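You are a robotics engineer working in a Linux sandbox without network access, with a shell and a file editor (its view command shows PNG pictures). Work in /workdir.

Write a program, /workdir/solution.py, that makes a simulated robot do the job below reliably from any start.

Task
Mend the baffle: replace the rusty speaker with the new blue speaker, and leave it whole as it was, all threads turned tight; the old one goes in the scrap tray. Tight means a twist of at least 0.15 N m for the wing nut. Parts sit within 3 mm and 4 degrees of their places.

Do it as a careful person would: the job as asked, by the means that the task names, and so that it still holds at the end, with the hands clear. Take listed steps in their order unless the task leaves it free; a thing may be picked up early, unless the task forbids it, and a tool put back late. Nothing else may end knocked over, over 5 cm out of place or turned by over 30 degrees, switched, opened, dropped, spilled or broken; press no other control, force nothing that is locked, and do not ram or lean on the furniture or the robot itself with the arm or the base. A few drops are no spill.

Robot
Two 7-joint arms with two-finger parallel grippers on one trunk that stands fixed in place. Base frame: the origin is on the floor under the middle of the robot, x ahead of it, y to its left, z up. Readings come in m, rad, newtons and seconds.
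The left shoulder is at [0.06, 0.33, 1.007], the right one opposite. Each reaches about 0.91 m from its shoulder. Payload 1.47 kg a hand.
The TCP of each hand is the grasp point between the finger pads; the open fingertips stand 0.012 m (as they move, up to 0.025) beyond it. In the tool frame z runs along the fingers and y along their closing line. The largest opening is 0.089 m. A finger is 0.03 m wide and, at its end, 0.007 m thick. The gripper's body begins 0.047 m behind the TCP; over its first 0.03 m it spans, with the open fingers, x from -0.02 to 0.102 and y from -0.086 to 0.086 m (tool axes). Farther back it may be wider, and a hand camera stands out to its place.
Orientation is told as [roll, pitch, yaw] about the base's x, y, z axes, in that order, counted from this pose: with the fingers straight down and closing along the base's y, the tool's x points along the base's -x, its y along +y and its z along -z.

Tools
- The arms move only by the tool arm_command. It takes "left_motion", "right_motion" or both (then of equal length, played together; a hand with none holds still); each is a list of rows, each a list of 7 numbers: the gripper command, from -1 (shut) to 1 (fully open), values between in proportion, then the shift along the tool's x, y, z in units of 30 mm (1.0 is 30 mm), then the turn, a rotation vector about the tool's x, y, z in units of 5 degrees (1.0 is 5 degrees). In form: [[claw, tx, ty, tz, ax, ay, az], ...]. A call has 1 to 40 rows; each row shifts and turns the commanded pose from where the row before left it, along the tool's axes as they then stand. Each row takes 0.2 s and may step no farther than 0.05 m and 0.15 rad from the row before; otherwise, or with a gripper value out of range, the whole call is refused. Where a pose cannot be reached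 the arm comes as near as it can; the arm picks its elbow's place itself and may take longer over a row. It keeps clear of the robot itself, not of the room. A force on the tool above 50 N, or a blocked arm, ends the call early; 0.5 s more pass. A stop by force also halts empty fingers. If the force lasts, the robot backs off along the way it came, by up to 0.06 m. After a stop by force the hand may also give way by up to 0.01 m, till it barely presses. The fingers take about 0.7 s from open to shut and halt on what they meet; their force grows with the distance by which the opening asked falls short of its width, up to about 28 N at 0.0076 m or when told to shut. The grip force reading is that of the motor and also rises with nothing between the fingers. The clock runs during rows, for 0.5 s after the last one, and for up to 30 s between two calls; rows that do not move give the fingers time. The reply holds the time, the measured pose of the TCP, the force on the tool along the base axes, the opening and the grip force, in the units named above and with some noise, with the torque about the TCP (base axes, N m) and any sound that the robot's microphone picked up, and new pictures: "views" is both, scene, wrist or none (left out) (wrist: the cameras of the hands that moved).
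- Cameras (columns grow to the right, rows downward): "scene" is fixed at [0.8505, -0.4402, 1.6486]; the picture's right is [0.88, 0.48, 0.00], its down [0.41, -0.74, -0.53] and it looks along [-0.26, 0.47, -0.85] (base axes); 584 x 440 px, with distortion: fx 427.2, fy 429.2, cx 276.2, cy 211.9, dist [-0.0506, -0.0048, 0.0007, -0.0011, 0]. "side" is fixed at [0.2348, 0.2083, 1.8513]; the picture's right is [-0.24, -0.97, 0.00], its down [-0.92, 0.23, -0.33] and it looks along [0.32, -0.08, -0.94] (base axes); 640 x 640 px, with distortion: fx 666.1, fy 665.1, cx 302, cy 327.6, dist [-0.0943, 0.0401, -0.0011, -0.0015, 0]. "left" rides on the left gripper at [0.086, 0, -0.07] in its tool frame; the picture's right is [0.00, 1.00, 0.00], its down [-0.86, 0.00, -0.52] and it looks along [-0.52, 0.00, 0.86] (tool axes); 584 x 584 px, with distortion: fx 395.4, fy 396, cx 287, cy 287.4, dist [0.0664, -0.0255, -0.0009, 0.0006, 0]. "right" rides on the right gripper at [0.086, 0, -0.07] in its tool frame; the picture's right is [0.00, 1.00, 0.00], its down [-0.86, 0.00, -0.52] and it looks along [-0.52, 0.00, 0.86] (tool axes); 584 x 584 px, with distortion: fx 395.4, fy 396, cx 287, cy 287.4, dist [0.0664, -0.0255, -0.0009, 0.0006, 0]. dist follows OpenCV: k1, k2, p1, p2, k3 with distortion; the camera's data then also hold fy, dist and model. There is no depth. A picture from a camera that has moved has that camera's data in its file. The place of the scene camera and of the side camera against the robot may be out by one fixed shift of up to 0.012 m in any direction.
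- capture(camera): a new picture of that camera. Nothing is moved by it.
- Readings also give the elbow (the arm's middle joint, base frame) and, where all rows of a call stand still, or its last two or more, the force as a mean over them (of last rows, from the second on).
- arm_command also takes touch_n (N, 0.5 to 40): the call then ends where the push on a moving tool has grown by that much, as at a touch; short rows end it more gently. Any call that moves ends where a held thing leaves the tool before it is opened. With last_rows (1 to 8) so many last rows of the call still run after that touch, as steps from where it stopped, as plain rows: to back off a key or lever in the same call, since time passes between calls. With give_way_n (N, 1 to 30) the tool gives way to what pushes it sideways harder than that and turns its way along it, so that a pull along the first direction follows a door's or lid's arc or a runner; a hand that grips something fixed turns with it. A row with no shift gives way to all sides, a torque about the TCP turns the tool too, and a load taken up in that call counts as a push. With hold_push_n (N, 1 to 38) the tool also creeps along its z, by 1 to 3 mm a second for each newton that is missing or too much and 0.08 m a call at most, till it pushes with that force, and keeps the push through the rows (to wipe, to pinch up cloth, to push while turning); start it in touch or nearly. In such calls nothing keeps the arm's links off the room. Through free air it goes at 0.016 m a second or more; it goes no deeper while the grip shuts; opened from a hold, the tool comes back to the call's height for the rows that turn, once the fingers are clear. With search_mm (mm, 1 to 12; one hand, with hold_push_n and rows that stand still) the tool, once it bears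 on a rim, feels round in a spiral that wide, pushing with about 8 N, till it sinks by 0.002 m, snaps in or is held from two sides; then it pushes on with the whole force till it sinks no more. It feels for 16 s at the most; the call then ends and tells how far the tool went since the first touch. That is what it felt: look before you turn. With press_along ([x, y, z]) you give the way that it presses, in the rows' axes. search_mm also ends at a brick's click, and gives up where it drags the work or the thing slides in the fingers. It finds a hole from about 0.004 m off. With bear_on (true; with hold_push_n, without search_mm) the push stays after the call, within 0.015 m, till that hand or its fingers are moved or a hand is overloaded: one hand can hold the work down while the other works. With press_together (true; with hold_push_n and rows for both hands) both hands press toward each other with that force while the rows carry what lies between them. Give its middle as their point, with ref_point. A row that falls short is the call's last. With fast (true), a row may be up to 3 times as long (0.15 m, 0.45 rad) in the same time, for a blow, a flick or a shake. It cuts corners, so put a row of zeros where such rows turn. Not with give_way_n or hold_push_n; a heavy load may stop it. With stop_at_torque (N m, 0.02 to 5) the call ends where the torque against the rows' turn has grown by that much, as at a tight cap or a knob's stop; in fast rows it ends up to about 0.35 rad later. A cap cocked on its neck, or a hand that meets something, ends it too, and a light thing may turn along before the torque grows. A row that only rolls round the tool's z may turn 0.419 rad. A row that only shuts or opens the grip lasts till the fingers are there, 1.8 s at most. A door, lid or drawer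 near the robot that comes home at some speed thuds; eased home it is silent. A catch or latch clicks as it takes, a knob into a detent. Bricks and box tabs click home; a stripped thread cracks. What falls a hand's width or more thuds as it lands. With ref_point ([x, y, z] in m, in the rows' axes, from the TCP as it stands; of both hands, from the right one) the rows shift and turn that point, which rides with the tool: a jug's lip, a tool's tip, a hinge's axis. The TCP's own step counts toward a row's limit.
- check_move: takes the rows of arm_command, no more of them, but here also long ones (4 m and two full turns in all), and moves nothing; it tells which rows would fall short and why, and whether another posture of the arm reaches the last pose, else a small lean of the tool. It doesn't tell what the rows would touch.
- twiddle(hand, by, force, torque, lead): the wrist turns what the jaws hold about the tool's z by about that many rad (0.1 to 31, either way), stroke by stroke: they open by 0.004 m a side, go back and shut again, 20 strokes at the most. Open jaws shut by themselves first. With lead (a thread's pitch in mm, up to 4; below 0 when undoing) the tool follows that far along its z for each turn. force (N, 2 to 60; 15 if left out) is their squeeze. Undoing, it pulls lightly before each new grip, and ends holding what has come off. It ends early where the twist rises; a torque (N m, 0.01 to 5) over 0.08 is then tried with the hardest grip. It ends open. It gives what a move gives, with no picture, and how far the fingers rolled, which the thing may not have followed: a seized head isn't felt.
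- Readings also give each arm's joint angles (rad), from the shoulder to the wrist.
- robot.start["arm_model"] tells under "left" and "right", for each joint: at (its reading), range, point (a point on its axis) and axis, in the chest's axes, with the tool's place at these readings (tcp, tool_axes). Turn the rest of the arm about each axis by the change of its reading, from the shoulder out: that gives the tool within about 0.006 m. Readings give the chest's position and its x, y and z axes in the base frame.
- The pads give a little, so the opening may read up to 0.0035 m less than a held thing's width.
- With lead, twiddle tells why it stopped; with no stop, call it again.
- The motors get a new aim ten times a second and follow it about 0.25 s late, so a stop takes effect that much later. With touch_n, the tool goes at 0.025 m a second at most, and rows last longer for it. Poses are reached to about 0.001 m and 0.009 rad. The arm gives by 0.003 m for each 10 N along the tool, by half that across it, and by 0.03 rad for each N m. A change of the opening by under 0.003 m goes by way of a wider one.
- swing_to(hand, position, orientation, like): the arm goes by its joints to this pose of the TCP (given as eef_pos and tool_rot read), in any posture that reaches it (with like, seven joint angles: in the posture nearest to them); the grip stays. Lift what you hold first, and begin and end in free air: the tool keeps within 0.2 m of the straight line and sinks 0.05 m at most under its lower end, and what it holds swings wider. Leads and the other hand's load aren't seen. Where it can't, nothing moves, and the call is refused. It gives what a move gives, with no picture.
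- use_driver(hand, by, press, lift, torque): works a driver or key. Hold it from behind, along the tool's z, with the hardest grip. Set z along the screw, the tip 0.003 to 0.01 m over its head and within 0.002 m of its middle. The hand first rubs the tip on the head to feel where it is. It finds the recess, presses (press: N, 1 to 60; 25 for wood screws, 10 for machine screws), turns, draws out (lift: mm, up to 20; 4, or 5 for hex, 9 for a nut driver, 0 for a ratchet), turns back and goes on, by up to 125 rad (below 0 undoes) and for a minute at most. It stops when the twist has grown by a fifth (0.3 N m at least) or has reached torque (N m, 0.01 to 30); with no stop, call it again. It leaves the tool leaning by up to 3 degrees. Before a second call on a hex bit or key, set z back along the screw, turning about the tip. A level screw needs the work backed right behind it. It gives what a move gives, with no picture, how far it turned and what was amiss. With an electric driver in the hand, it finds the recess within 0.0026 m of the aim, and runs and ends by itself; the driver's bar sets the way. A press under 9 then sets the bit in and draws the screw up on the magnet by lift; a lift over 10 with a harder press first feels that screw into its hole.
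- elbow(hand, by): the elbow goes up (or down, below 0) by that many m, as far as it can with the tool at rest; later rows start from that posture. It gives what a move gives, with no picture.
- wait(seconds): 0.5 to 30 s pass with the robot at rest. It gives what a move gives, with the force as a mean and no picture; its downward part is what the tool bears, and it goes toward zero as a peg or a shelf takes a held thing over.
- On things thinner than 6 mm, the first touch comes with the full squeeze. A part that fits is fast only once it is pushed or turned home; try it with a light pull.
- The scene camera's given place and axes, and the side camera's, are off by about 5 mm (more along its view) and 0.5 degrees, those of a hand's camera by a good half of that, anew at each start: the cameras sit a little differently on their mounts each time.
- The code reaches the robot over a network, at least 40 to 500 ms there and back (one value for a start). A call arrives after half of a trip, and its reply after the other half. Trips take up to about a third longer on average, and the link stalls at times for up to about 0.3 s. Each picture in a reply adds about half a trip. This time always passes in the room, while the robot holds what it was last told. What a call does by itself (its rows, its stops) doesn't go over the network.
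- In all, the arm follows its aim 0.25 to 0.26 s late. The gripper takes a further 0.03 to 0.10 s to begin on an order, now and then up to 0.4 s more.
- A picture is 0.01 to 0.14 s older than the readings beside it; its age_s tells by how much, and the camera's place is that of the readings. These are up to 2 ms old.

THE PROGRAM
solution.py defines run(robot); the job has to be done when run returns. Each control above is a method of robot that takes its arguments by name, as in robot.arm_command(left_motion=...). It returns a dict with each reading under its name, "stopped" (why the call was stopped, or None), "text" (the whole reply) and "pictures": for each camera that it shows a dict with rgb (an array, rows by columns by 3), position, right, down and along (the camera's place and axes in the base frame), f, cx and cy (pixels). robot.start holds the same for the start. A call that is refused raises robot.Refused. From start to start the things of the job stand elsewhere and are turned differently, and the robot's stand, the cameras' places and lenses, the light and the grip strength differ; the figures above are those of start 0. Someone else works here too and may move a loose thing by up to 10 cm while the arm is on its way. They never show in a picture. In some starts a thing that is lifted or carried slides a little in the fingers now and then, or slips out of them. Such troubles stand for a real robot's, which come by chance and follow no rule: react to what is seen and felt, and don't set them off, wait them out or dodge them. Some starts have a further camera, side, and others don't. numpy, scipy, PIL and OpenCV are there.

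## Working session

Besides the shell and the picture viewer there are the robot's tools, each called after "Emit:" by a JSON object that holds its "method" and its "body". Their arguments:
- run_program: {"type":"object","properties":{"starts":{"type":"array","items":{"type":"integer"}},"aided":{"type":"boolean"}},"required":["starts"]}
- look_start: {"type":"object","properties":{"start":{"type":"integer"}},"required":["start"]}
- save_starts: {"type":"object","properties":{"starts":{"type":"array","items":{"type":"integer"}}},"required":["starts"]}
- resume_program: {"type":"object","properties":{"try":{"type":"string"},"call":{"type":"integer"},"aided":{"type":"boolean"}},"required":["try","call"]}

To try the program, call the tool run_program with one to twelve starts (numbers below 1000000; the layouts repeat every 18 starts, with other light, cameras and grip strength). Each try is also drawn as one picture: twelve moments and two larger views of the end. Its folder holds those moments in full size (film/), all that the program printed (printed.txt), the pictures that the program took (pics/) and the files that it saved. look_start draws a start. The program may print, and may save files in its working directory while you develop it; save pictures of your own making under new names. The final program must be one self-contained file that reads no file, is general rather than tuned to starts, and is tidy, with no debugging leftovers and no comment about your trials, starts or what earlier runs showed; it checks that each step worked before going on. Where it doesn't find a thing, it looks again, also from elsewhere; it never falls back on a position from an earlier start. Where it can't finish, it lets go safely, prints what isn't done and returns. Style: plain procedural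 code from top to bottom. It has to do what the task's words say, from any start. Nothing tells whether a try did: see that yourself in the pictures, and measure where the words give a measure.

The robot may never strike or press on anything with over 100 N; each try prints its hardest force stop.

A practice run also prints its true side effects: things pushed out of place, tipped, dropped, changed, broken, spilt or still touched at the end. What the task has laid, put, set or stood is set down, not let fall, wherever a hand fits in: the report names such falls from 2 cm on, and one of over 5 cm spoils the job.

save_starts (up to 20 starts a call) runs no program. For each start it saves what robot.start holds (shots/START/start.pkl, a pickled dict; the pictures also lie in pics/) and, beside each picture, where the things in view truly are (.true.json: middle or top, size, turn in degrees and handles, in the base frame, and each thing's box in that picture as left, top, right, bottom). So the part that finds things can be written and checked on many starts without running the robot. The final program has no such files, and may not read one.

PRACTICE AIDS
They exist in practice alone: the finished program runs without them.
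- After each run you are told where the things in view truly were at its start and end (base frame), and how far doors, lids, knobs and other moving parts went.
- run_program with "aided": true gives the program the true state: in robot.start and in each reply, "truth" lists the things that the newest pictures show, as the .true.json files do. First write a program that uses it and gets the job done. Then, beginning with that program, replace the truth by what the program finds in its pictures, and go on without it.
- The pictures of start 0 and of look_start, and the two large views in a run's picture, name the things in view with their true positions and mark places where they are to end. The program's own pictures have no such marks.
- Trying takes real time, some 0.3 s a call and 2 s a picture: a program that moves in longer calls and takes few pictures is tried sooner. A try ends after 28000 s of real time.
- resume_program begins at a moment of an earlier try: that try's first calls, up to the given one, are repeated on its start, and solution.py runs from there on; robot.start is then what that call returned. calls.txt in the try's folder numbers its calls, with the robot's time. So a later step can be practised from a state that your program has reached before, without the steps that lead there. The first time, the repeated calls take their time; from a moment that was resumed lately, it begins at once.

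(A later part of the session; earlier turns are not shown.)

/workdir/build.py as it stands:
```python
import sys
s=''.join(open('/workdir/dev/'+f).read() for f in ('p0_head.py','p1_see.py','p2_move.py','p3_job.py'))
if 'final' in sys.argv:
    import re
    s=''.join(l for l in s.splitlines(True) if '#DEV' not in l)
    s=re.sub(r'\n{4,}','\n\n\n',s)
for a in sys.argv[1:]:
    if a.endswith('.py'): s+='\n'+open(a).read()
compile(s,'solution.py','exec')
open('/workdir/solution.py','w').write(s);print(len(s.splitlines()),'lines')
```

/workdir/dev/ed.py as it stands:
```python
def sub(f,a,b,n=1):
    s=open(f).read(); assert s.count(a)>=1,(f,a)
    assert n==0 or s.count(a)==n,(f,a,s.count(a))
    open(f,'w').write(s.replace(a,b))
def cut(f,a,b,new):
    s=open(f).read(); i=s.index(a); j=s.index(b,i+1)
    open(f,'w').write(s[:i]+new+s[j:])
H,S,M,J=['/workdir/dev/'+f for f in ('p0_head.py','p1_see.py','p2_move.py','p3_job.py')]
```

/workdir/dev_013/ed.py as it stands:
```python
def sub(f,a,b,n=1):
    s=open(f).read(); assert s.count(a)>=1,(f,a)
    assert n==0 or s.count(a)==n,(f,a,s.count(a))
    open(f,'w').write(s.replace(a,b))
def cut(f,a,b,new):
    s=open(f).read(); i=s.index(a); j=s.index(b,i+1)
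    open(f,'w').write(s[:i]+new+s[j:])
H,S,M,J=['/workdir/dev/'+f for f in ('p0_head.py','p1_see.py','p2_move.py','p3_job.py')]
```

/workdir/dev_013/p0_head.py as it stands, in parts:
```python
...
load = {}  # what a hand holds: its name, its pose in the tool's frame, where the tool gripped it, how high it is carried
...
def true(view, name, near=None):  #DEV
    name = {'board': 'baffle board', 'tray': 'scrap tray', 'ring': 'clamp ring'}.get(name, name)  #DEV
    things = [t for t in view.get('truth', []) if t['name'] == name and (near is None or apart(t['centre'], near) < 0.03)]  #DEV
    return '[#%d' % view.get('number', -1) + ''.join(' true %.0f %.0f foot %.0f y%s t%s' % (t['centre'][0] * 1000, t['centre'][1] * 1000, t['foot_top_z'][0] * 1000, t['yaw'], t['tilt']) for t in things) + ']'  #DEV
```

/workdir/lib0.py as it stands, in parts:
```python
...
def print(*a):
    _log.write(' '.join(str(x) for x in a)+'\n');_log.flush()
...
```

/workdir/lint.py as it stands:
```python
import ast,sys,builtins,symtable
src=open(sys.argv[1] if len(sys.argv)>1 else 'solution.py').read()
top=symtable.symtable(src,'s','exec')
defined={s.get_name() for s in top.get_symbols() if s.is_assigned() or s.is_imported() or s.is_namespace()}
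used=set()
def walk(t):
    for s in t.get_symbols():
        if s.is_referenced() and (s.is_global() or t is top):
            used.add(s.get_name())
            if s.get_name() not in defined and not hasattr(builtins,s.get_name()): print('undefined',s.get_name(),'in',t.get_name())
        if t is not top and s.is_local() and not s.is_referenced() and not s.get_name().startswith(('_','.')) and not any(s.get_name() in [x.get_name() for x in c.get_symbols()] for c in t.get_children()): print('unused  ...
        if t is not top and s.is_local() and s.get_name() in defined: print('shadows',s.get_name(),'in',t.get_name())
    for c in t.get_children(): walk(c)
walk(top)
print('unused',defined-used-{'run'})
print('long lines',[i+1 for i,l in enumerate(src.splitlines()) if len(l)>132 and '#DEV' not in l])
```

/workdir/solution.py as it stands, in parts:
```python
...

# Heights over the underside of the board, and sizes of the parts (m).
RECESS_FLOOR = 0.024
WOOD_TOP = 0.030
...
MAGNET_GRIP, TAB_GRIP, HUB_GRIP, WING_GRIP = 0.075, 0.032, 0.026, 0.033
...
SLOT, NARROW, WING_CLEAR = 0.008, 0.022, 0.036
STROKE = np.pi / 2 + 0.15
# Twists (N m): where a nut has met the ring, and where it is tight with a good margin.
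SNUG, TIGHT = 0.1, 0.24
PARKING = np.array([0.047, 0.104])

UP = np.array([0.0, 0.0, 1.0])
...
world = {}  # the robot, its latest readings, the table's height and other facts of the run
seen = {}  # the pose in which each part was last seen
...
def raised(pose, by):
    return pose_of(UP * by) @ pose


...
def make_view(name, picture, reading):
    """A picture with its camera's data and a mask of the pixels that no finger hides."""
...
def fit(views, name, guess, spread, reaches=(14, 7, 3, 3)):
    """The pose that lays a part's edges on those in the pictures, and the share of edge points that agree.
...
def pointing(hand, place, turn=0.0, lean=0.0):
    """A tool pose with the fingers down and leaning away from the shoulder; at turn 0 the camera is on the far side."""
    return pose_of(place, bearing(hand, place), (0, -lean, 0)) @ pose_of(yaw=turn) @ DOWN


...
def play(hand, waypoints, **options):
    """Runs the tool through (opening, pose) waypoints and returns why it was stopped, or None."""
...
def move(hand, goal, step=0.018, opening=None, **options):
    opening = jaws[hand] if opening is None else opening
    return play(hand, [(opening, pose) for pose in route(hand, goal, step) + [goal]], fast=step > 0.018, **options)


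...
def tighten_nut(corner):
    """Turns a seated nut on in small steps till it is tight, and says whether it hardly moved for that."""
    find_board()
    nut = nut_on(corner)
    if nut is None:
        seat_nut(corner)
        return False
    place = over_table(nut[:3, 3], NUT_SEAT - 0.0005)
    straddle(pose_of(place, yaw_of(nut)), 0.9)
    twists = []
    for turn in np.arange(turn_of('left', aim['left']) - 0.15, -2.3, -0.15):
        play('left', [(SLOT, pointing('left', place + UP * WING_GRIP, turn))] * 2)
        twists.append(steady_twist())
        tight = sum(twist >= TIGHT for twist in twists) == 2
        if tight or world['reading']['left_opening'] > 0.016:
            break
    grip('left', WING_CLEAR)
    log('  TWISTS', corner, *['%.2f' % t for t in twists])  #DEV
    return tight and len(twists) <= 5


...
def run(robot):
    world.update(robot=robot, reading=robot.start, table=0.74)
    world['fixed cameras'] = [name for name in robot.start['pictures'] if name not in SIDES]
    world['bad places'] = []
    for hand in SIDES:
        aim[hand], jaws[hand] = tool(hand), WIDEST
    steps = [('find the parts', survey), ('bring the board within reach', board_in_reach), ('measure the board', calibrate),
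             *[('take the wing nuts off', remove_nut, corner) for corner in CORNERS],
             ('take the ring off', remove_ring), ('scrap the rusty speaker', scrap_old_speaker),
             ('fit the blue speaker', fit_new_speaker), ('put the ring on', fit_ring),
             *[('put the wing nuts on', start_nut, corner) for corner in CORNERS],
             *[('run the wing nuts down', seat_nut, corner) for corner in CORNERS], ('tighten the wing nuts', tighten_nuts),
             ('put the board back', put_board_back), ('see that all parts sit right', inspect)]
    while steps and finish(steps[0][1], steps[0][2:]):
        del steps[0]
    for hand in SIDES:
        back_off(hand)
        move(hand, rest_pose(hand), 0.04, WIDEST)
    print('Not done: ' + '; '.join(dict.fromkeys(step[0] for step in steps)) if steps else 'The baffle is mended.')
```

```bash
cd /workdir; cat > /tmp/e.py <<'EOF'
exec(open('/workdir/dev/ed.py').read())
sub(J,"        play('left', [(SLOT, pointing('left', place + UP * WING_GRIP, turn))] * 2)\n","        move('left', pointing('left', place + UP * WING_GRIP, turn))\n")
sub(J,"table=0.74)","table=NOMINAL_TABLE)")
sub(H,"# Heights over the underside of the board, and sizes of the parts (m).\n","# The table's height till it has been measured by touch (m).\nNOMINAL_TABLE = 0.74\n\n# Heights over the underside of the board, and sizes of the parts (m).\n")
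sub(H,"STROKE = np.pi / 2 + 0.15\n","# How far the wrist swings to each side in a stroke on a nut (rad).\nSTROKE = np.pi / 2 + 0.15\n")
sub(H,"PARKING = np.array([0.047, 0.104])\n","# Where a loose nut waits, from the middle of the board (m).\nPARKING = np.array([0.047, 0.104])\n")
EOF
python /tmp/e.py; python build.py final; python lint.py | tail -3; grep -n -i "DEV\b\|pickle\|open(\|imwrite\|truth\|log(\|desc(\|true(\|print(\|start [0-9]\|trial\b" solution.py; sed -n 1,112p solution.py
```

```text
1289 lines
shadows y in barest_place
unused set()
long lines []
349:        def misfit(trial):
350:            pose = nudged(guess, trial)
351:            return np.concatenate([((project(view, at(pose, points), trial[6:]) - pixels) * normal).sum(1)
363:def label_print(views, speaker):
367:    ink = sum(np.log(sample(view['image'][..., 1], project(view, points)) + 5) for view in views)
428:                scores = [overlap(trial) for trial in trials]
877:    world['label'] = label_print(views[4:], seen['rusty speaker'])
1212:    turn, match = label_turn(label_print([world['view']], speaker), world['label'])
1265:            print('Setback:', setback)
1289:    print('Not done: ' + '; '.join(dict.fromkeys(step[0] for step in steps)) if steps else 'The baffle is mended.')
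"""Mend the baffle: swap the rusty speaker for the blue one and clamp it down again.

A pose is a 4 x 4 matrix in the base frame. A part's origin is the middle of its underside.
"""
import cv2
import numpy as np
from scipy.spatial.transform import Rotation

# The table's height till it has been measured by touch (m).
NOMINAL_TABLE = 0.74

# Heights over the underside of the board, and sizes of the parts (m).
RECESS_FLOOR = 0.024
WOOD_TOP = 0.030
RING_SEAT = 0.032
NUT_SEAT, NUT_FREE = 0.035, 0.040
STUD_TOP = 0.049
STUD_SPACING = 0.0693
WOOD_HALF, BOARD_HALF = 0.1246, 0.137
SPEAKER_RADIUS = 0.0825
SPEAKER_HEIGHT = 0.081
LABEL_RADIUS = 0.0221
RING_INNER, RING_OUTER, RING_THICK = 0.073, 0.0868, 0.003
TAB_RADIUS = 0.0855
TRAY_HALF = 0.1105
TRAY_FLOOR = 0.004
PITCH = 0.0008

# The arms: largest opening, wrist behind the TCP, farthest wrist from the shoulder.
WIDEST, WRIST, REACH = 0.089, 0.247, 0.702
SIDES = {'left': 1, 'right': -1}

# Heights over the table: of the TCP of an empty hand, and of the underside of each thing, on their way.
CLEAR_HEIGHT = 0.145
CARRY_HEIGHTS = {'board': 0.0, 'speaker': 0.06, 'ring': 0.135, 'nut': 0.055}
# Heights of the TCP over the underside of a part for each grip, and the openings that mean it is held.
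MAGNET_GRIP, TAB_GRIP, HUB_GRIP, WING_GRIP = 0.075, 0.032, 0.026, 0.033
GRIP_WIDTHS = {'board': (0.046, 0.058), 'speaker': (0.046, 0.058), 'ring': (0.0015, 0.008), 'nut': (0.0095, 0.0135)}
# Openings: loosely on a nut's wings, clear of its hub or of a tab, clear of turning wings.
SLOT, NARROW, WING_CLEAR = 0.008, 0.022, 0.036
# How far the wrist swings to each side in a stroke on a nut (rad).
STROKE = np.pi / 2 + 0.15
# Twists (N m): where a nut has met the ring, and where it is tight with a good margin.
SNUG, TIGHT = 0.1, 0.24
# Where a loose nut waits, from the middle of the board (m).
PARKING = np.array([0.047, 0.104])

UP = np.array([0.0, 0.0, 1.0])
DOWN = np.diag([1.0, -1.0, -1.0, 1.0])
CORNERS = ((-1, -1), (1, 1), (-1, 1), (1, -1))

world = {}  # the robot, its latest readings, the table's height and other facts of the run
seen = {}  # the pose in which each part was last seen
mount = {}  # how each hand's camera sits off its given place
aim, jaws = {}, {}  # the pose and the opening that each hand was last told
load = {}  # what a hand holds: its name, its pose in the tool's frame, where the tool gripped it, how high it is carried


class Setback(Exception):
    """Something did not go as planned."""


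# ---------------------------------------------------------------- geometry

def pose_of(place=(0, 0, 0), yaw=0.0, lean=(0, 0, 0)):
    pose = np.eye(4)
    pose[:3, :3] = (Rotation.from_rotvec([0, 0, yaw]) * Rotation.from_rotvec(lean)).as_matrix()
    pose[:3, 3] = place
    return pose


def at(pose, points):
    return np.asarray(points, float) @ pose[:3, :3].T + pose[:3, 3]


def yaw_of(pose):
    return np.arctan2(pose[1, 0] - pose[0, 1], pose[0, 0] + pose[1, 1])


def tilt_of(pose):
    return np.arccos(np.clip(pose[2, 2], -1, 1))


def wrap(angle, period=2 * np.pi):
    return (angle + period / 2) % period - period / 2


def apart(a, b):
    return np.hypot(a[0] - b[0], a[1] - b[1])


def raised(pose, by):
    return pose_of(UP * by) @ pose


def nudged(pose, step):
    return pose @ pose_of(step[:3], lean=step[3:6])


def rotvec_of(pose):
    return Rotation.from_matrix(pose[:3, :3]).as_rotvec()


def between(pose, other):
    """The other pose in the frame of the first."""
    return np.linalg.inv(pose) @ other


def squared_up(pose, yaw):
    """The pose of a part that looks alike from four sides, counted from the side nearest to that yaw."""
    return pose @ pose_of(yaw=np.pi / 2 * np.round(wrap(yaw - yaw_of(pose)) / (np.pi / 2)))
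```

```bash
cd /workdir; python - <<'EOF'
import ast,re
s=open('solution.py').read()
t=ast.parse(s)
names=[n.name for n in t.body if isinstance(n,(ast.FunctionDef,ast.ClassDef))]
for n in t.body:
    if isinstance(n,ast.Assign):
        for tg in n.targets:
            names+= [x.id for x in ast.walk(tg) if isinstance(x,ast.Name)]
for n in names:
    c=len(re.findall(r'\b'+n+r'\b',s))
    if c<2: print('unused',n)
# locals assigned but never read
for f in [n for n in ast.walk(t) if isinstance(n,ast.FunctionDef)]:
    st={x.id for x in ast.walk(f) if isinstance(x,ast.Name) and isinstance(x.ctx,ast.Store)}|{a.arg for a in f.args.args}
    ld={x.id for x in ast.walk(f) if isinstance(x,ast.Name) and isinstance(x.ctx,ast.Load)}
    if st-ld-{'_'}: print(f.name,st-ld)
print(max(len(l) for l in s.splitlines()), len(s.splitlines()))
EOF
grep -n "^def calibrate" -A28 solution.py; grep -n "^def survey" -A14 solution.py; grep -n "^def snap" -A8 solution.py; grep -n "^def inspect" -A48 solution.py
```

```text
132 1289
852:def calibrate():
853-    """Measures the table's height by touch, the left camera's place on its mount, and how the old label lies."""
854-    middle = on_board(WOOD_TOP)[:3, 3]
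855-    views = []
856-    for back, turns in ((0.19, (-2.3, -0.8, 0.8, 2.3)), (0.13, (2.3, 0.8, -0.8, -2.3))):
857-        for turn, aside in zip(turns, (0.04, -0.04, 0.04, -0.04)):
858-            views.append(look('left', at(pointing('left', middle, turn), [-0.03, aside, 0]), back, turn))
859-    board, agree = fit(views, 'board', seen['board'], np.add(FLAT, [0, 0, 0.01, 0, 0, 0]), (25, 14, 7, 3))
860-    if agree < 0.7:
861-        find('left', 'board')
862-        return False
863-    seen['board'] = board
864-    travel('left', raised(parking(CORNERS[0]), finger_length(0) + 0.012) @ DOWN, 0)
865-    if not shift('left', -UP * 0.024, step=0.001, touch_n=2):
866-        raise Setback('the board is not under the fingers')
867-    table = tool('left')[2, 3] - finger_length(0) - WOOD_TOP
868-    if abs(table - board[2, 3]) > 0.009:
869-        raise Setback('the fingers met something other than the board')
870-    world['table'] = table
871-    seen['board'], agree = fit(views, 'board', raised(board, table - board[2, 3]), FLAT)
872-    mount['left'] = views[0]['error']
873-    home = confirm(world['view of home'], 'board', raised(world['home'], table - world['home'][2, 3]))
874-    world['home'] = world['home'] if home is None else home
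875-    seen['rusty speaker'], _ = fit(views, 'rusty speaker', on_board(RECESS_FLOOR), [0.002, 0.002, 0, 0, 0, 0], (3, 3))
876-    seen['ring'] = on_board(RING_SEAT)
877-    world['label'] = label_print(views[4:], seen['rusty speaker'])
878-    return True
879-
880-
783:def survey():
784-    start = world['robot'].start
785-    for hand in SIDES:
786-        unfold(hand)
787-    views = [make_view(name, picture, start) for name, picture in start['pictures'].items()] + fixed_views()
788-    for name in ('board', 'tray', 'blue speaker'):
789-        seen[name] = table_wide(views, name)[0]
790-    find('left', 'blue speaker')
791-    world['home'] = find('left', 'board')
792-    world['view of home'] = world['view']
793-    return True
794-
795-
796-def outline(pose, half, corners):
797-    angles = np.arange(0, 2 * np.pi, np.pi / 24)
580:def snap(camera):
581-    if camera in SIDES:
582-        world['reading'] = world['robot'].wait(seconds=0.5)
583-    reply = world['robot'].capture(camera=camera)
584-    view = make_view(camera, reply['pictures'][camera], world['reading'])
585-    return view
586-
587-
588-def look(hand, place, back=0.2, turn=0.0):
1251:def inspect():
1252-    """Checks that the ring has stayed in its place, and the rusty speaker in the tray."""
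1253-    find_board()
1254-    ring = find('left', 'ring')
1255-    return sits(ring, squared_up(on_board(RING_SEAT), yaw_of(ring))) and scrap_old_speaker()
1256-
1257-
1258-def finish(step, arguments):
1259-    """Calls a step till it finds its work done, and says whether it came to that."""
1260-    for _ in range(7):
1261-        try:
1262-            if step(*arguments):
1263-                return True
1264-        except (Setback, world['robot'].Refused) as setback:
1265-            print('Setback:', setback)
1266-            for hand in SIDES:
1267-                back_off(hand)
1268-    return False
1269-
1270-
1271-def run(robot):
1272-    world.update(robot=robot, reading=robot.start, table=NOMINAL_TABLE)
1273-    world['fixed cameras'] = [name for name in robot.start['pictures'] if name not in SIDES]
1274-    world['bad places'] = []
1275-    for hand in SIDES:
1276-        aim[hand], jaws[hand] = tool(hand), WIDEST
1277-    steps = [('find the parts', survey), ('bring the board within reach', board_in_reach), ('measure the board', calibrate),
1278-             *[('take the wing nuts off', remove_nut, corner) for corner in CORNERS],
1279-             ('take the ring off', remove_ring), ('scrap the rusty speaker', scrap_old_speaker),
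1280-             ('fit the blue speaker', fit_new_speaker), ('put the ring on', fit_ring),
1281-             *[('put the wing nuts on', start_nut, corner) for corner in CORNERS],
1282-             *[('run the wing nuts down', seat_nut, corner) for corner in CORNERS], ('tighten the wing nuts', tighten_nuts),
1283-             ('put the board back', put_board_back), ('see that all parts sit right', inspect)]
1284-    while steps and finish(steps[0][1], steps[0][2:]):
1285-        del steps[0]
1286-    for hand in SIDES:
1287-        back_off(hand)
1288-        move(hand, rest_pose(hand), 0.04, WIDEST)
1289-    print('Not done: ' + '; '.join(dict.fromkeys(step[0] for step in steps)) if steps else 'The baffle is mended.')
```

```bash
cd /workdir; cat > /tmp/e.py <<'EOF'
exec(open('/workdir/dev/ed.py').read())
import re
s=open(S).read(); s=re.sub(r'\btrials\b','options',s); s=re.sub(r'\btrial\b','option',s); open(S,'w').write(s)
sub(J,"    seen['board'], agree = fit(views, 'board', raised(board","    seen['board'], _ = fit(views, 'board', raised(board")
sub('/workdir/build.py',"    s=re.sub(r'\\n{4,}'","    s=s.replace(\"    view = make_view(camera, reply['pictures'][camera], world['reading'])\\n    return view\\n\",\"    return make_view(camera, reply['pictures'][camera], world['reading'])\\n\")\n    s=re.sub(r'\\n{4,}'")
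EOF
python /tmp/e.py; python build.py final; grep -n "^def snap" -A6 solution.py; grep -n "option\b\|options\b" solution.py; python -c "import solution"; mkdir -p final; cp solution.py final/solution_v1.py; md5sum solution.py
```

```text
1288 lines
580:def snap(camera):
581-    if camera in SIDES:
582-        world['reading'] = world['robot'].wait(seconds=0.5)
583-    reply = world['robot'].capture(camera=camera)
584-    return make_view(camera, reply['pictures'][camera], world['reading'])
585-
586-
349:        def misfit(option):
350:            pose = nudged(guess, option)
351:            return np.concatenate([((project(view, at(pose, points), option[6:]) - pixels) * normal).sum(1)
426:                options = [pose_of(sign * step * way) @ nut for way in ways for sign in (-1, 1)]
427:                options += [pose_of(nut[:3, 3], sign * step * 100) @ pose_of(-nut[:3, 3]) @ nut for sign in (-1, 1)]
428:                scores = [overlap(option) for option in options]
431:                best, nut = max(scores), options[np.argmax(scores)]
491:def play(hand, waypoints, **options):
501:        world['reading'] = world['robot'].arm_command(**{hand + '_motion': rows}, **options)
504:        trust = 1.0 if stopped or 'hold_push_n' in options else 0.35
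520:def move(hand, goal, step=0.018, opening=None, **options):
522:    return play(hand, [(opening, pose) for pose in route(hand, goal, step) + [goal]], fast=step > 0.018, **options)
525:def shift(hand, by, step=0.018, **options):
527:    return play(hand, [(jaws[hand], pose_of(offset) @ aim[hand]) for offset in [*offsets, by]], **options)
adcd5d3d10e9801b852754e38d00b2a3  solution.py
```

Emit:
{"method": "run_program", "body": {"starts": [120,121,122,123,124,125,126,127,128,129,130,131], "aided": false}}

```text
start 120: the program ran to its end; ended at 2242 s after 1214 calls; force stops 0; side effects: none; picture: runs/015_start120/film.png
truly, at the start (base frame, m): baffle board middle [0.643, 0.056, 0.764], turned -75.0 degrees; blue speaker middle [0.69, 0.359, 0.78], turned -169.0 degrees; clamp ring middle [0.643, 0.056, 0.783], turned -75.0 degrees; wing nut middle [0.728, 0.007, 0.782], turned -75.0 degrees; wing nut middle [0.692, 0.141, 0.782], turned -75.0 degrees; wing nut middle [0.558, 0.104, 0.782], turned -75.0 degrees; wing nut middle [0.594, -0.029, 0.782], turned -75.0 degrees; rusty speaker middle [0.643, 0.056, 0.804], turned -75.0 degrees; scrap top [0.636, -0.276, 0.744], turned -71.0 degrees; scrap tray middle [0.636, -0.276, 0.755], turned -71.0 degrees
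truly, at the end (base frame, m): baffle board middle [0.64, 0.055, 0.764], turned -73.0 degrees; blue speaker middle [0.641, 0.054, 0.804], turned -72.0 degrees; clamp ring middle [0.641, 0.054, 0.783], turned -73.0 degrees; wing nut middle [0.727, 0.009, 0.782], turned -18.0 degrees; wing nut middle [0.686, 0.141, 0.782], turned -15.0 degrees; wing nut middle [0.554, 0.1, 0.782], turned -61.0 degrees; wing nut middle [0.595, -0.032, 0.782], turned -47.0 degrees; rusty speaker middle [0.637, -0.275, 0.784], turned -105.0 degrees; scrap top [0.636, -0.276, 0.744], turned -71.0 degrees; scrap tray middle [0.636, -0.276, 0.755], turned -71.0 degrees
Setback: the blue speaker is no longer where it was
The baffle is mended.

start 121: the program ran to its end; ended at 2197 s after 1153 calls; force stops 0; side effects: none; picture: runs/015_start121/film.png
truly, at the start (base frame, m): baffle board middle [0.526, 0.119, 0.764], turned -88.0 degrees; blue speaker middle [0.498, 0.387, 0.78], turned -24.0 degrees; clamp ring middle [0.526, 0.119, 0.783], turned -88.0 degrees; wing nut middle [0.597, 0.052, 0.782], turned -88.0 degrees; wing nut middle [0.593, 0.19, 0.782], turned -88.0 degrees; wing nut middle [0.455, 0.186, 0.782], turned -88.0 degrees; wing nut middle [0.459, 0.048, 0.782], turned -88.0 degrees; rusty speaker middle [0.526, 0.119, 0.804], turned -88.0 degrees; scrap top [0.606, -0.193, 0.744], turned -108.0 degrees; scrap tray middle [0.606, -0.193, 0.755], turned -108.0 degrees; leaflet middle [0.815, 0.266, 0.873], turned -90.0 degrees
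truly, at the end (base frame, m): baffle board middle [0.524, 0.119, 0.764], turned -88.0 degrees; blue speaker middle [0.525, 0.119, 0.804], turned -89.0 degrees; clamp ring middle [0.524, 0.118, 0.783], turned -89.0 degrees; wing nut middle [0.595, 0.051, 0.782], turned -31.0 degrees; wing nut middle [0.591, 0.19, 0.782], turned -38.0 degrees; wing nut middle [0.452, 0.186, 0.782], turned -76.0 degrees; wing nut middle [0.456, 0.048, 0.782], turned -60.0 degrees; rusty speaker middle [0.605, -0.193, 0.784], turned -119.0 degrees; scrap top [0.606, -0.193, 0.744], turned -108.0 degrees
The baffle is mended.

start 122: the program ran to its end; ended at 1928 s after 1136 calls; force stops 0; side effects: none; picture: runs/015_start122/film.png
truly, at the start (base frame, m): baffle board middle [0.568, 0.23, 0.764], turned -96.0 degrees; blue speaker middle [0.563, 0.518, 0.78], turned -113.0 degrees; clamp ring middle [0.568, 0.23, 0.783], turned -96.0 degrees; wing nut middle [0.629, 0.153, 0.782], turned -96.0 degrees; wing nut middle [0.644, 0.291, 0.782], turned -96.0 degrees; wing nut middle [0.507, 0.307, 0.782], turned -96.0 degrees; wing nut middle [0.491, 0.169, 0.782], turned -96.0 degrees; rusty speaker middle [0.568, 0.23, 0.804], turned -96.0 degrees; scrap top [0.581, -0.095, 0.744], turned -69.0 degrees; scrap tray middle [0.581, -0.095, 0.755], turned -69.0 degrees
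truly, at the end (base frame, m): baffle board middle [0.566, 0.229, 0.764], turned -96.0 degrees; blue speaker middle [0.567, 0.228, 0.804], turned -97.0 degrees; clamp ring middle [0.566, 0.229, 0.783], turned -97.0 degrees; wing nut middle [0.627, 0.153, 0.782], turned -45.0 degrees; wing nut middle [0.643, 0.29, 0.782], turned 143.0 degrees; wing nut middle [0.505, 0.306, 0.782], turned 110.0 degrees; wing nut middle [0.489, 0.168, 0.782], turned -67.0 degrees; rusty speaker middle [0.581, -0.095, 0.784], turned -125.0 degrees; scrap top [0.581, -0.095, 0.744], turned -69.0 degrees
The baffle is mended.

start 123: the program ran to its end; ended at 2115 s after 1228 calls; force stops 0; side effects: none; picture: runs/015_start123/film.png
truly, at the start (base frame, m): baffle board middle [0.723, 0.125, 0.764], turned -108.0 degrees; blue speaker middle [0.761, 0.414, 0.78], turned -173.0 degrees; clamp ring middle [0.723, 0.125, 0.783], turned -108.0 degrees; wing nut middle [0.769, 0.038, 0.782], turned -108.0 degrees; wing nut middle [0.81, 0.17, 0.782], turned -108.0 degrees; wing nut middle [0.678, 0.212, 0.782], turned -108.0 degrees; wing nut middle [0.636, 0.08, 0.782], turned -108.0 degrees; rusty speaker middle [0.723, 0.125, 0.804], turned -108.0 degrees; scrap top [0.762, -0.222, 0.744], turned -93.0 degrees; scrap tray middle [0.762, -0.222, 0.755], turned -93.0 degrees
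truly, at the end (base frame, m): baffle board middle [0.723, 0.128, 0.764], turned -107.0 degrees; blue speaker middle [0.724, 0.126, 0.804], turned -106.0 degrees; clamp ring middle [0.722, 0.127, 0.783], turned -107.0 degrees; wing nut middle [0.769, 0.041, 0.782], turned -55.0 degrees; wing nut middle [0.809, 0.174, 0.782], turned 126.0 degrees; wing nut middle [0.677, 0.214, 0.782], turned 86.0 degrees; wing nut middle [0.636, 0.082, 0.782], turned -80.0 degrees; rusty speaker middle [0.762, -0.222, 0.784], turned -138.0 degrees; scrap top [0.762, -0.222, 0.744], turned -93.0 degrees
The baffle is mended.

start 124: the program ran to its end; ended at 2074 s after 1203 calls; force stops 0; side effects: none; picture: runs/015_start124/film.png
truly, at the start (base frame, m): baffle board middle [0.693, 0.122, 0.764], turned -84.0 degrees; blue speaker middle [0.623, 0.446, 0.78], turned 7.0 degrees; clamp ring middle [0.693, 0.122, 0.783], turned -84.0 degrees; wing nut middle [0.769, 0.06, 0.782], turned -84.0 degrees; wing nut middle [0.755, 0.198, 0.782], turned -84.0 degrees; wing nut middle [0.617, 0.184, 0.782], turned -84.0 degrees; wing nut middle [0.631, 0.046, 0.782], turned -84.0 degrees; rusty speaker middle [0.693, 0.122, 0.804], turned -84.0 degrees; scrap top [0.632, -0.179, 0.744], turned -87.0 degrees; scrap tray middle [0.632, -0.179, 0.755], turned -87.0 degrees
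truly, at the end (base frame, m): baffle board middle [0.69, 0.121, 0.764], turned -83.0 degrees; blue speaker middle [0.691, 0.121, 0.804], turned -82.0 degrees; clamp ring middle [0.69, 0.12, 0.783], turned -83.0 degrees; wing nut middle [0.768, 0.061, 0.782], turned -25.0 degrees; wing nut middle [0.75, 0.199, 0.782], turned -81.0 degrees; wing nut middle [0.613, 0.18, 0.782], turned -65.0 degrees; wing nut middle [0.631, 0.043, 0.782], turned -54.0 degrees; rusty speaker middle [0.632, -0.179, 0.784], turned -106.0 degrees; scrap top [0.632, -0.179, 0.744], turned -87.0 degrees
The baffle is mended.

start 125: the program ran to its end; ended at 2368 s after 1237 calls; force stops 0; side effects: none; picture: runs/015_start125/film.png
truly, at the start (base frame, m): baffle board middle [0.669, 0.058, 0.764], turned -83.0 degrees; blue speaker middle [0.704, 0.372, 0.78], turned 84.0 degrees; clamp ring middle [0.669, 0.058, 0.783], turned -83.0 degrees; wing nut middle [0.747, -0.001, 0.782], turned -83.0 degrees; wing nut middle [0.729, 0.136, 0.782], turned -83.0 degrees; wing nut middle [0.592, 0.118, 0.782], turned -83.0 degrees; wing nut middle [0.61, -0.019, 0.782], turned -83.0 degrees; rusty speaker middle [0.669, 0.058, 0.804], turned -83.0 degrees; scrap top [0.721, -0.297, 0.744], turned -91.0 degrees; scrap tray middle [0.721, -0.297, 0.755], turned -91.0 degrees
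truly, at the end (base frame, m): baffle board middle [0.668, 0.061, 0.764], turned -84.0 degrees; blue speaker middle [0.667, 0.061, 0.804], turned -84.0 degrees; clamp ring middle [0.669, 0.061, 0.783], turned -85.0 degrees; wing nut middle [0.744, -0.001, 0.782], turned -44.0 degrees; wing nut middle [0.73, 0.137, 0.782], turned -33.0 degrees; wing nut middle [0.592, 0.123, 0.782], turned -63.0 degrees; wing nut middle [0.606, -0.015, 0.782], turned -65.0 degrees; rusty speaker middle [0.722, -0.296, 0.784], turned -120.0 degrees; scrap top [0.721, -0.297, 0.744], turned -91.0 degrees
Setback: the blue speaker is no longer where it was
The baffle is mended.

start 126: the program ran to its end; ended at 2197 s after 1174 calls; force stops 0; side effects: none; picture: runs/015_start126/film.png
truly, at the start (base frame, m): baffle board middle [0.621, 0.197, 0.764], turned -103.0 degrees; blue speaker middle [0.645, 0.507, 0.78], turned -34.0 degrees; clamp ring middle [0.621, 0.197, 0.783], turned -103.0 degrees; wing nut middle [0.674, 0.114, 0.782], turned -103.0 degrees; wing nut middle [0.704, 0.249, 0.782], turned -103.0 degrees; wing nut middle [0.569, 0.28, 0.782], turned -103.0 degrees; wing nut middle [0.538, 0.145, 0.782], turned -103.0 degrees; rusty speaker middle [0.621, 0.197, 0.804], turned -103.0 degrees; scrap top [0.625, -0.173, 0.744], turned -64.0 degrees; scrap tray middle [0.625, -0.173, 0.755], turned -64.0 degrees
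truly, at the end (base frame, m): baffle board middle [0.619, 0.197, 0.764], turned -103.0 degrees; blue speaker middle [0.62, 0.197, 0.804], turned -104.0 degrees; clamp ring middle [0.619, 0.197, 0.783], turned -103.0 degrees; wing nut middle [0.671, 0.114, 0.782], turned -57.0 degrees; wing nut middle [0.702, 0.249, 0.782], turned 138.0 degrees; wing nut middle [0.567, 0.28, 0.782], turned 107.0 degrees; wing nut middle [0.536, 0.145, 0.782], turned -89.0 degrees; rusty speaker middle [0.626, -0.173, 0.784], turned -131.0 degrees; scrap top [0.625, -0.173, 0.744], turned -64.0 degrees
The baffle is mended.

start 127: the program ran to its end; ended at 2153 s after 1179 calls; force stops 0; side effects: none; picture: runs/015_start127/film.png
truly, at the start (base frame, m): baffle board middle [0.694, 0.059, 0.764], turned -92.0 degrees; blue speaker middle [0.637, 0.339, 0.78], turned -88.0 degrees; clamp ring middle [0.694, 0.059, 0.783], turned -92.0 degrees; wing nut middle [0.761, -0.013, 0.782], turned -92.0 degrees; wing nut middle [0.766, 0.125, 0.782], turned -92.0 degrees; wing nut middle [0.628, 0.131, 0.782], turned -92.0 degrees; wing nut middle [0.622, -0.008, 0.782], turned -92.0 degrees; rusty speaker middle [0.694, 0.059, 0.804], turned -92.0 degrees; scrap top [0.659, -0.285, 0.744], turned -91.0 degrees; scrap tray middle [0.659, -0.285, 0.755], turned -91.0 degrees
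truly, at the end (base frame, m): baffle board middle [0.691, 0.061, 0.764], turned -89.0 degrees; blue speaker middle [0.693, 0.062, 0.804], turned -88.0 degrees; clamp ring middle [0.691, 0.06, 0.783], turned -89.0 degrees; wing nut middle [0.762, -0.007, 0.782], turned -34.0 degrees; wing nut middle [0.759, 0.132, 0.782], turned -32.0 degrees; wing nut middle [0.621, 0.129, 0.782], turned -63.0 degrees; wing nut middle [0.624, -0.01, 0.782], turned -59.0 degrees; rusty speaker middle [0.66, -0.284, 0.784], turned -123.0 degrees; scrap top [0.659, -0.285, 0.744], turned -91.0 degrees
The baffle is mended.

start 128: the program ran to its end; ended at 1971 s after 1181 calls; force stops 0; side effects: none; picture: runs/015_start128/film.png
truly, at the start (base frame, m): baffle board middle [0.658, 0.214, 0.764], turned -85.0 degrees; blue speaker middle [0.662, 0.525, 0.78], turned -24.0 degrees; clamp ring middle [0.658, 0.214, 0.783], turned -85.0 degrees; wing nut middle [0.732, 0.151, 0.782], turned -85.0 degrees; wing nut middle [0.721, 0.289, 0.782], turned -85.0 degrees; wing nut middle [0.583, 0.277, 0.782], turned -85.0 degrees; wing nut middle [0.594, 0.139, 0.782], turned -85.0 degrees; rusty speaker middle [0.658, 0.214, 0.804], turned -85.0 degrees; scrap top [0.612, -0.152, 0.744], turned -79.0 degrees; scrap tray middle [0.612, -0.152, 0.755], turned -79.0 degrees
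truly, at the end (base frame, m): baffle board middle [0.657, 0.214, 0.764], turned -85.0 degrees; blue speaker middle [0.658, 0.215, 0.804], turned -86.0 degrees; clamp ring middle [0.657, 0.214, 0.783], turned -86.0 degrees; wing nut middle [0.732, 0.151, 0.782], turned -18.0 degrees; wing nut middle [0.721, 0.289, 0.782], turned -24.0 degrees; wing nut middle [0.583, 0.278, 0.782], turned -57.0 degrees; wing nut middle [0.594, 0.14, 0.782], turned -58.0 degrees; rusty speaker middle [0.613, -0.152, 0.784], turned -115.0 degrees; scrap top [0.612, -0.152, 0.744], turned -79.0 degrees
Setback: a wing nut does not go on its stud
The baffle is mended.

start 129: the program ran to its end; ended at 2006 s after 1168 calls; force stops 0; side effects: none; picture: runs/015_start129/film.png
truly, at the start (base frame, m): baffle board middle [0.724, 0.149, 0.764], turned -81.0 degrees; blue speaker middle [0.756, 0.476, 0.78], turned 87.0 degrees; clamp ring middle [0.724, 0.149, 0.783], turned -81.0 degrees; wing nut middle [0.803, 0.092, 0.782], turned -81.0 degrees; wing nut middle [0.781, 0.229, 0.782], turned -81.0 degrees; wing nut middle [0.644, 0.206, 0.782], turned -81.0 degrees; wing nut middle [0.666, 0.069, 0.782], turned -81.0 degrees; rusty speaker middle [0.724, 0.149, 0.804], turned -81.0 degrees; scrap top [0.754, -0.172, 0.744], turned -86.0 degrees
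truly, at the end (base frame, m): baffle board middle [0.723, 0.15, 0.764], turned -79.0 degrees; blue speaker middle [0.723, 0.15, 0.804], turned -80.0 degrees; clamp ring middle [0.723, 0.15, 0.783], turned -80.0 degrees; wing nut middle [0.804, 0.095, 0.782], turned -20.0 degrees; wing nut middle [0.778, 0.231, 0.782], turned -27.0 degrees; wing nut middle [0.642, 0.206, 0.782], turned -51.0 degrees; wing nut middle [0.667, 0.069, 0.782], turned -43.0 degrees; rusty speaker middle [0.754, -0.171, 0.784], turned -107.0 degrees; scrap top [0.754, -0.172, 0.744], turned -86.0 degrees
The baffle is mended.

start 130: the program ran to its end; ended at 2130 s after 1208 calls; force stops 0; side effects: none; picture: runs/015_start130/film.png
truly, at the start (base frame, m): baffle board middle [0.638, 0.089, 0.764], turned -82.0 degrees; blue speaker middle [0.679, 0.391, 0.78], turned -85.0 degrees; clamp ring middle [0.638, 0.089, 0.783], turned -82.0 degrees; wing nut middle [0.716, 0.03, 0.782], turned -82.0 degrees; wing nut middle [0.698, 0.167, 0.782], turned -82.0 degrees; wing nut middle [0.561, 0.149, 0.782], turned -82.0 degrees; wing nut middle [0.579, 0.012, 0.782], turned -82.0 degrees; rusty speaker middle [0.638, 0.089, 0.804], turned -82.0 degrees; scrap top [0.625, -0.247, 0.744], turned -83.0 degrees; scrap tray middle [0.625, -0.247, 0.755], turned -83.0 degrees
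truly, at the end (base frame, m): baffle board middle [0.635, 0.091, 0.764], turned -84.0 degrees; blue speaker middle [0.636, 0.091, 0.804], turned -84.0 degrees; clamp ring middle [0.636, 0.091, 0.783], turned -84.0 degrees; wing nut middle [0.712, 0.03, 0.782], turned -26.0 degrees; wing nut middle [0.697, 0.168, 0.782], turned -28.0 degrees; wing nut middle [0.559, 0.153, 0.782], turned -63.0 degrees; wing nut middle [0.574, 0.015, 0.782], turned -59.0 degrees; rusty speaker middle [0.626, -0.248, 0.784], turned -113.0 degrees; scrap top [0.625, -0.247, 0.744], turned -83.0 degrees
Setback: the ring has shifted in the fingers
The baffle is mended.

start 131: the program ran to its end; ended at 2058 s after 1187 calls; force stops 0; side effects: none; picture: runs/015_start131/film.png
truly, at the start (base frame, m): baffle board middle [0.587, 0.008, 0.764], turned -87.0 degrees; blue speaker middle [0.563, 0.366, 0.78], turned 26.0 degrees; clamp ring middle [0.587, 0.008, 0.783], turned -87.0 degrees; wing nut middle [0.66, -0.057, 0.782], turned -87.0 degrees; wing nut middle [0.652, 0.081, 0.782], turned -87.0 degrees; wing nut middle [0.514, 0.073, 0.782], turned -87.0 degrees; wing nut middle [0.522, -0.065, 0.782], turned -87.0 degrees; rusty speaker middle [0.587, 0.008, 0.804], turned -87.0 degrees; scrap top [0.523, -0.324, 0.744], turned -94.0 degrees; scrap tray middle [0.523, -0.324, 0.755], turned -94.0 degrees
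truly, at the end (base frame, m): baffle board middle [0.586, 0.011, 0.764], turned -87.0 degrees; blue speaker middle [0.585, 0.011, 0.804], turned -86.0 degrees; clamp ring middle [0.586, 0.011, 0.783], turned -87.0 degrees; wing nut middle [0.658, -0.055, 0.782], turned -29.0 degrees; wing nut middle [0.652, 0.084, 0.782], turned -32.0 degrees; wing nut middle [0.513, 0.077, 0.782], turned -67.0 degrees; wing nut middle [0.52, -0.061, 0.782], turned -43.0 degrees; rusty speaker middle [0.524, -0.325, 0.784], turned -122.0 degrees; scrap top [0.523, -0.324, 0.744], turned -94.0 degrees; scrap tray middle [0.523, -0.324, 0.755], turned -94.0 degrees
Setback: the blue speaker is no longer where it was
The baffle is mended.
```

```bash
cd /workdir/runs; ls 015_start128 | head; head -5 015_start128/calls.txt | cut -c1-300; tail -30 015_start128/calls.txt | cut -c1-200; ls 015_start128/pics | wc -l; ls 015_start128/pics | tail -5
```

```text
calls.txt
film
film.png
pics
printed.txt
solution.py
1 1.8 s arm_command
2 5.8 s swing_to
3 8.8 s arm_command
4 13.0 s swing_to
5 13.1 s capture
1152 1935.2 s wait
1153 1935.2 s capture
1154 1936.9 s arm_command
1155 1937.9 s wait
1156 1938.0 s capture
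1157 1941.0 s arm_command
1158 1942.7 s arm_command
1159 1944.3 s arm_command
1160 1945.9 s arm_command
1161 1947.2 s arm_command
1162 1948.4 s arm_command
1163 1949.5 s wait
1164 1949.5 s capture
1165 1950.9 s arm_command
1166 1952.0 s wait
1167 1952.0 s capture
1168 1953.4 s arm_command
1169 1954.5 s wait
1170 1954.5 s capture
1171 1956.1 s arm_command
1172 1957.2 s wait
1173 1957.2 s capture
1174 1961.5 s arm_command
1175 1962.6 s wait
1176 1962.7 s capture
1177 1964.3 s arm_command
1178 1965.3 s wait
1179 1965.4 s capture
1180 1969.8 s arm_command
1181 1970.8 s arm_command
254
936_left.png
992_left.json
992_left.png
996_left.json
996_left.png
```

View /workdir/runs/015_start128/film.png

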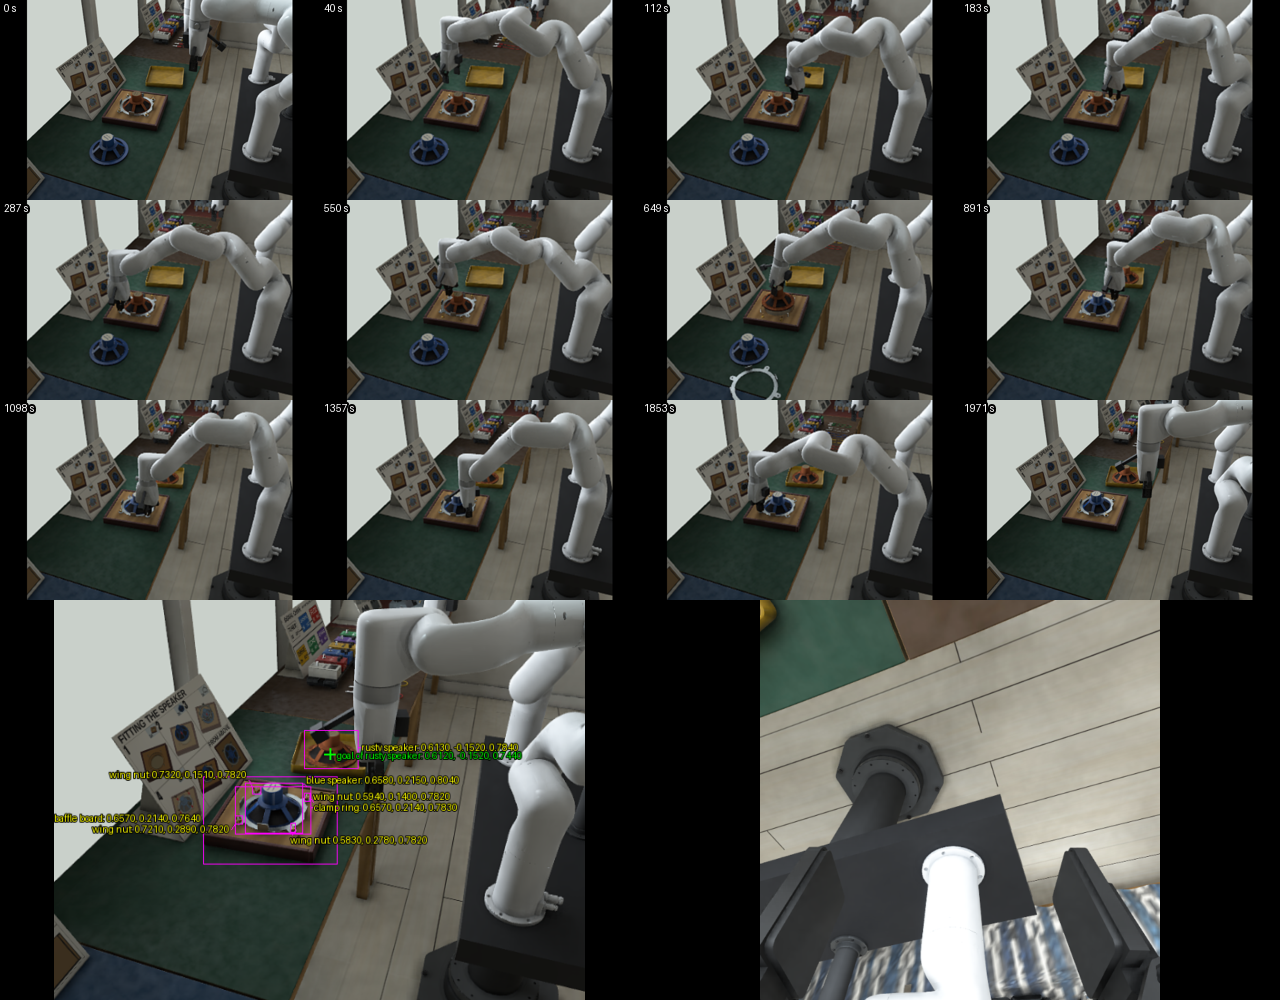

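```bash
cd /workdir; ls shots | head -3; ls shots/0 shots/0/pics 2>/dev/null | head -20; python - <<'EOF'
import json,glob
f=sorted(glob.glob('/workdir/shots/0/pics/*scene*.true.json'))
print(f)
d=json.load(open(f[0]))
for t in (d if isinstance(d,list) else d.get('things',d)):
    print(t)
EOF
cat runs/015_start127/pics/$(ls runs/015_start127/pics | grep json | sort -n | tail -1); ls runs/015_start127/pics | sort -n | tail -16
```

```text
0
1
10
shots/0:
pics
start.pkl

shots/0/pics:
000_left.json
000_left.png
000_left.true.json
000_right.json
000_right.png
000_right.true.json
000_scene.json
000_scene.png
000_scene.true.json
000_side.json
000_side.png
000_side.true.json
['/workdir/shots/0/pics/000_scene.true.json']
{'name': 'baffle board', 'centre': [0.621, 0.197, 0.764], 'size': [0.274, 0.274, 0.049], 'yaw': -103.0, 'tilt': 0, 'foot_top_z': [0.74, 0.789], 'box': [239, 118, 389, 243]}
{'name': 'blue speaker', 'centre': [0.645, 0.507, 0.78], 'size': [0.165, 0.165, 0.081], 'yaw': -34.0, 'tilt': 0, 'foot_top_z': [0.74, 0.821], 'handles': [[0.645, 0.507, 0.804]], 'box': [338, 81, 395, 130]}
{'name': 'clamp ring', 'centre': [0.621, 0.197, 0.783], 'size': [0.174, 0.174, 0.022], 'yaw': -103.0, 'tilt': 0, 'foot_top_z': [0.772, 0.794], 'box': [273, 140, 357, 207]}
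{'name': 'wing nut', 'centre': [0.674, 0.114, 0.782], 'size': [0.026, 0.012, 0.014], 'yaw': -103.0, 'tilt': 0, 'foot_top_z': [0.775, 0.789], 'box': [316, 197, 324, 205]}
{'name': 'wing nut', 'centre': [0.704, 0.249, 0.782], 'size': [0.026, 0.012, 0.014], 'yaw': -103.0, 'tilt': 0, 'foot_top_z': [0.775, 0.789]}
{'name': 'wing nut', 'centre': [0.569, 0.28, 0.782], 'size': [0.026, 0.012, 0.014], 'yaw': -103.0, 'tilt': 0, 'foot_top_z': [0.775, 0.789]}
{'name': 'wing nut', 'centre': [0.538, 0.145, 0.782], 'size': [0.026, 0.012, 0.014], 'yaw': -103.0, 'tilt': 0, 'foot_top_z': [0.775, 0.789]}
{'name': 'rusty speaker', 'centre': [0.621, 0.197, 0.804], 'size': [0.165, 0.165, 0.081], 'yaw': -103.0, 'tilt': 0, 'foot_top_z': [0.764, 0.845], 'handles': [[0.621, 0.197, 0.828]], 'box': [286, 145, 343, 195]}
{'name': 'scrap', 'top': [0.625, -0.173, 0.744], 'size': [0.214, 0.214], 'yaw': -64.0}
{'name': 'scrap tray', 'centre': [0.625, -0.173, 0.755], 'size': [0.22, 0.22, 0.03], 'yaw': -64.0, 'tilt': 0, 'foot_top_z': [0.74, 0.77], 'box': [183, 245, 294, 350]}
{"position": [0.7748, -0.2755, 1.0142], "right": [0.0738, -0.9973, 0.0], "down": [-0.8555, -0.0633, 0.514], "along": [-0.5126, -0.0379, -0.8578], "f": 395.4, "cx": 287.0, "cy": 287.4, "fy": 396.0, "dist": [0.0664, -0.0255, -0.0009, 0.0006, 0], "model": "radial", "age_s": 0.026}1219_left.json
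1219_left.png
1228_left.json
1228_left.png
1231_left.json
1231_left.png
1234_left.json
1234_left.png
1237_left.json
1237_left.png
1240_left.json
1240_left.png
1244_right.json
1244_right.png
1247_right.json
1247_right.png
```

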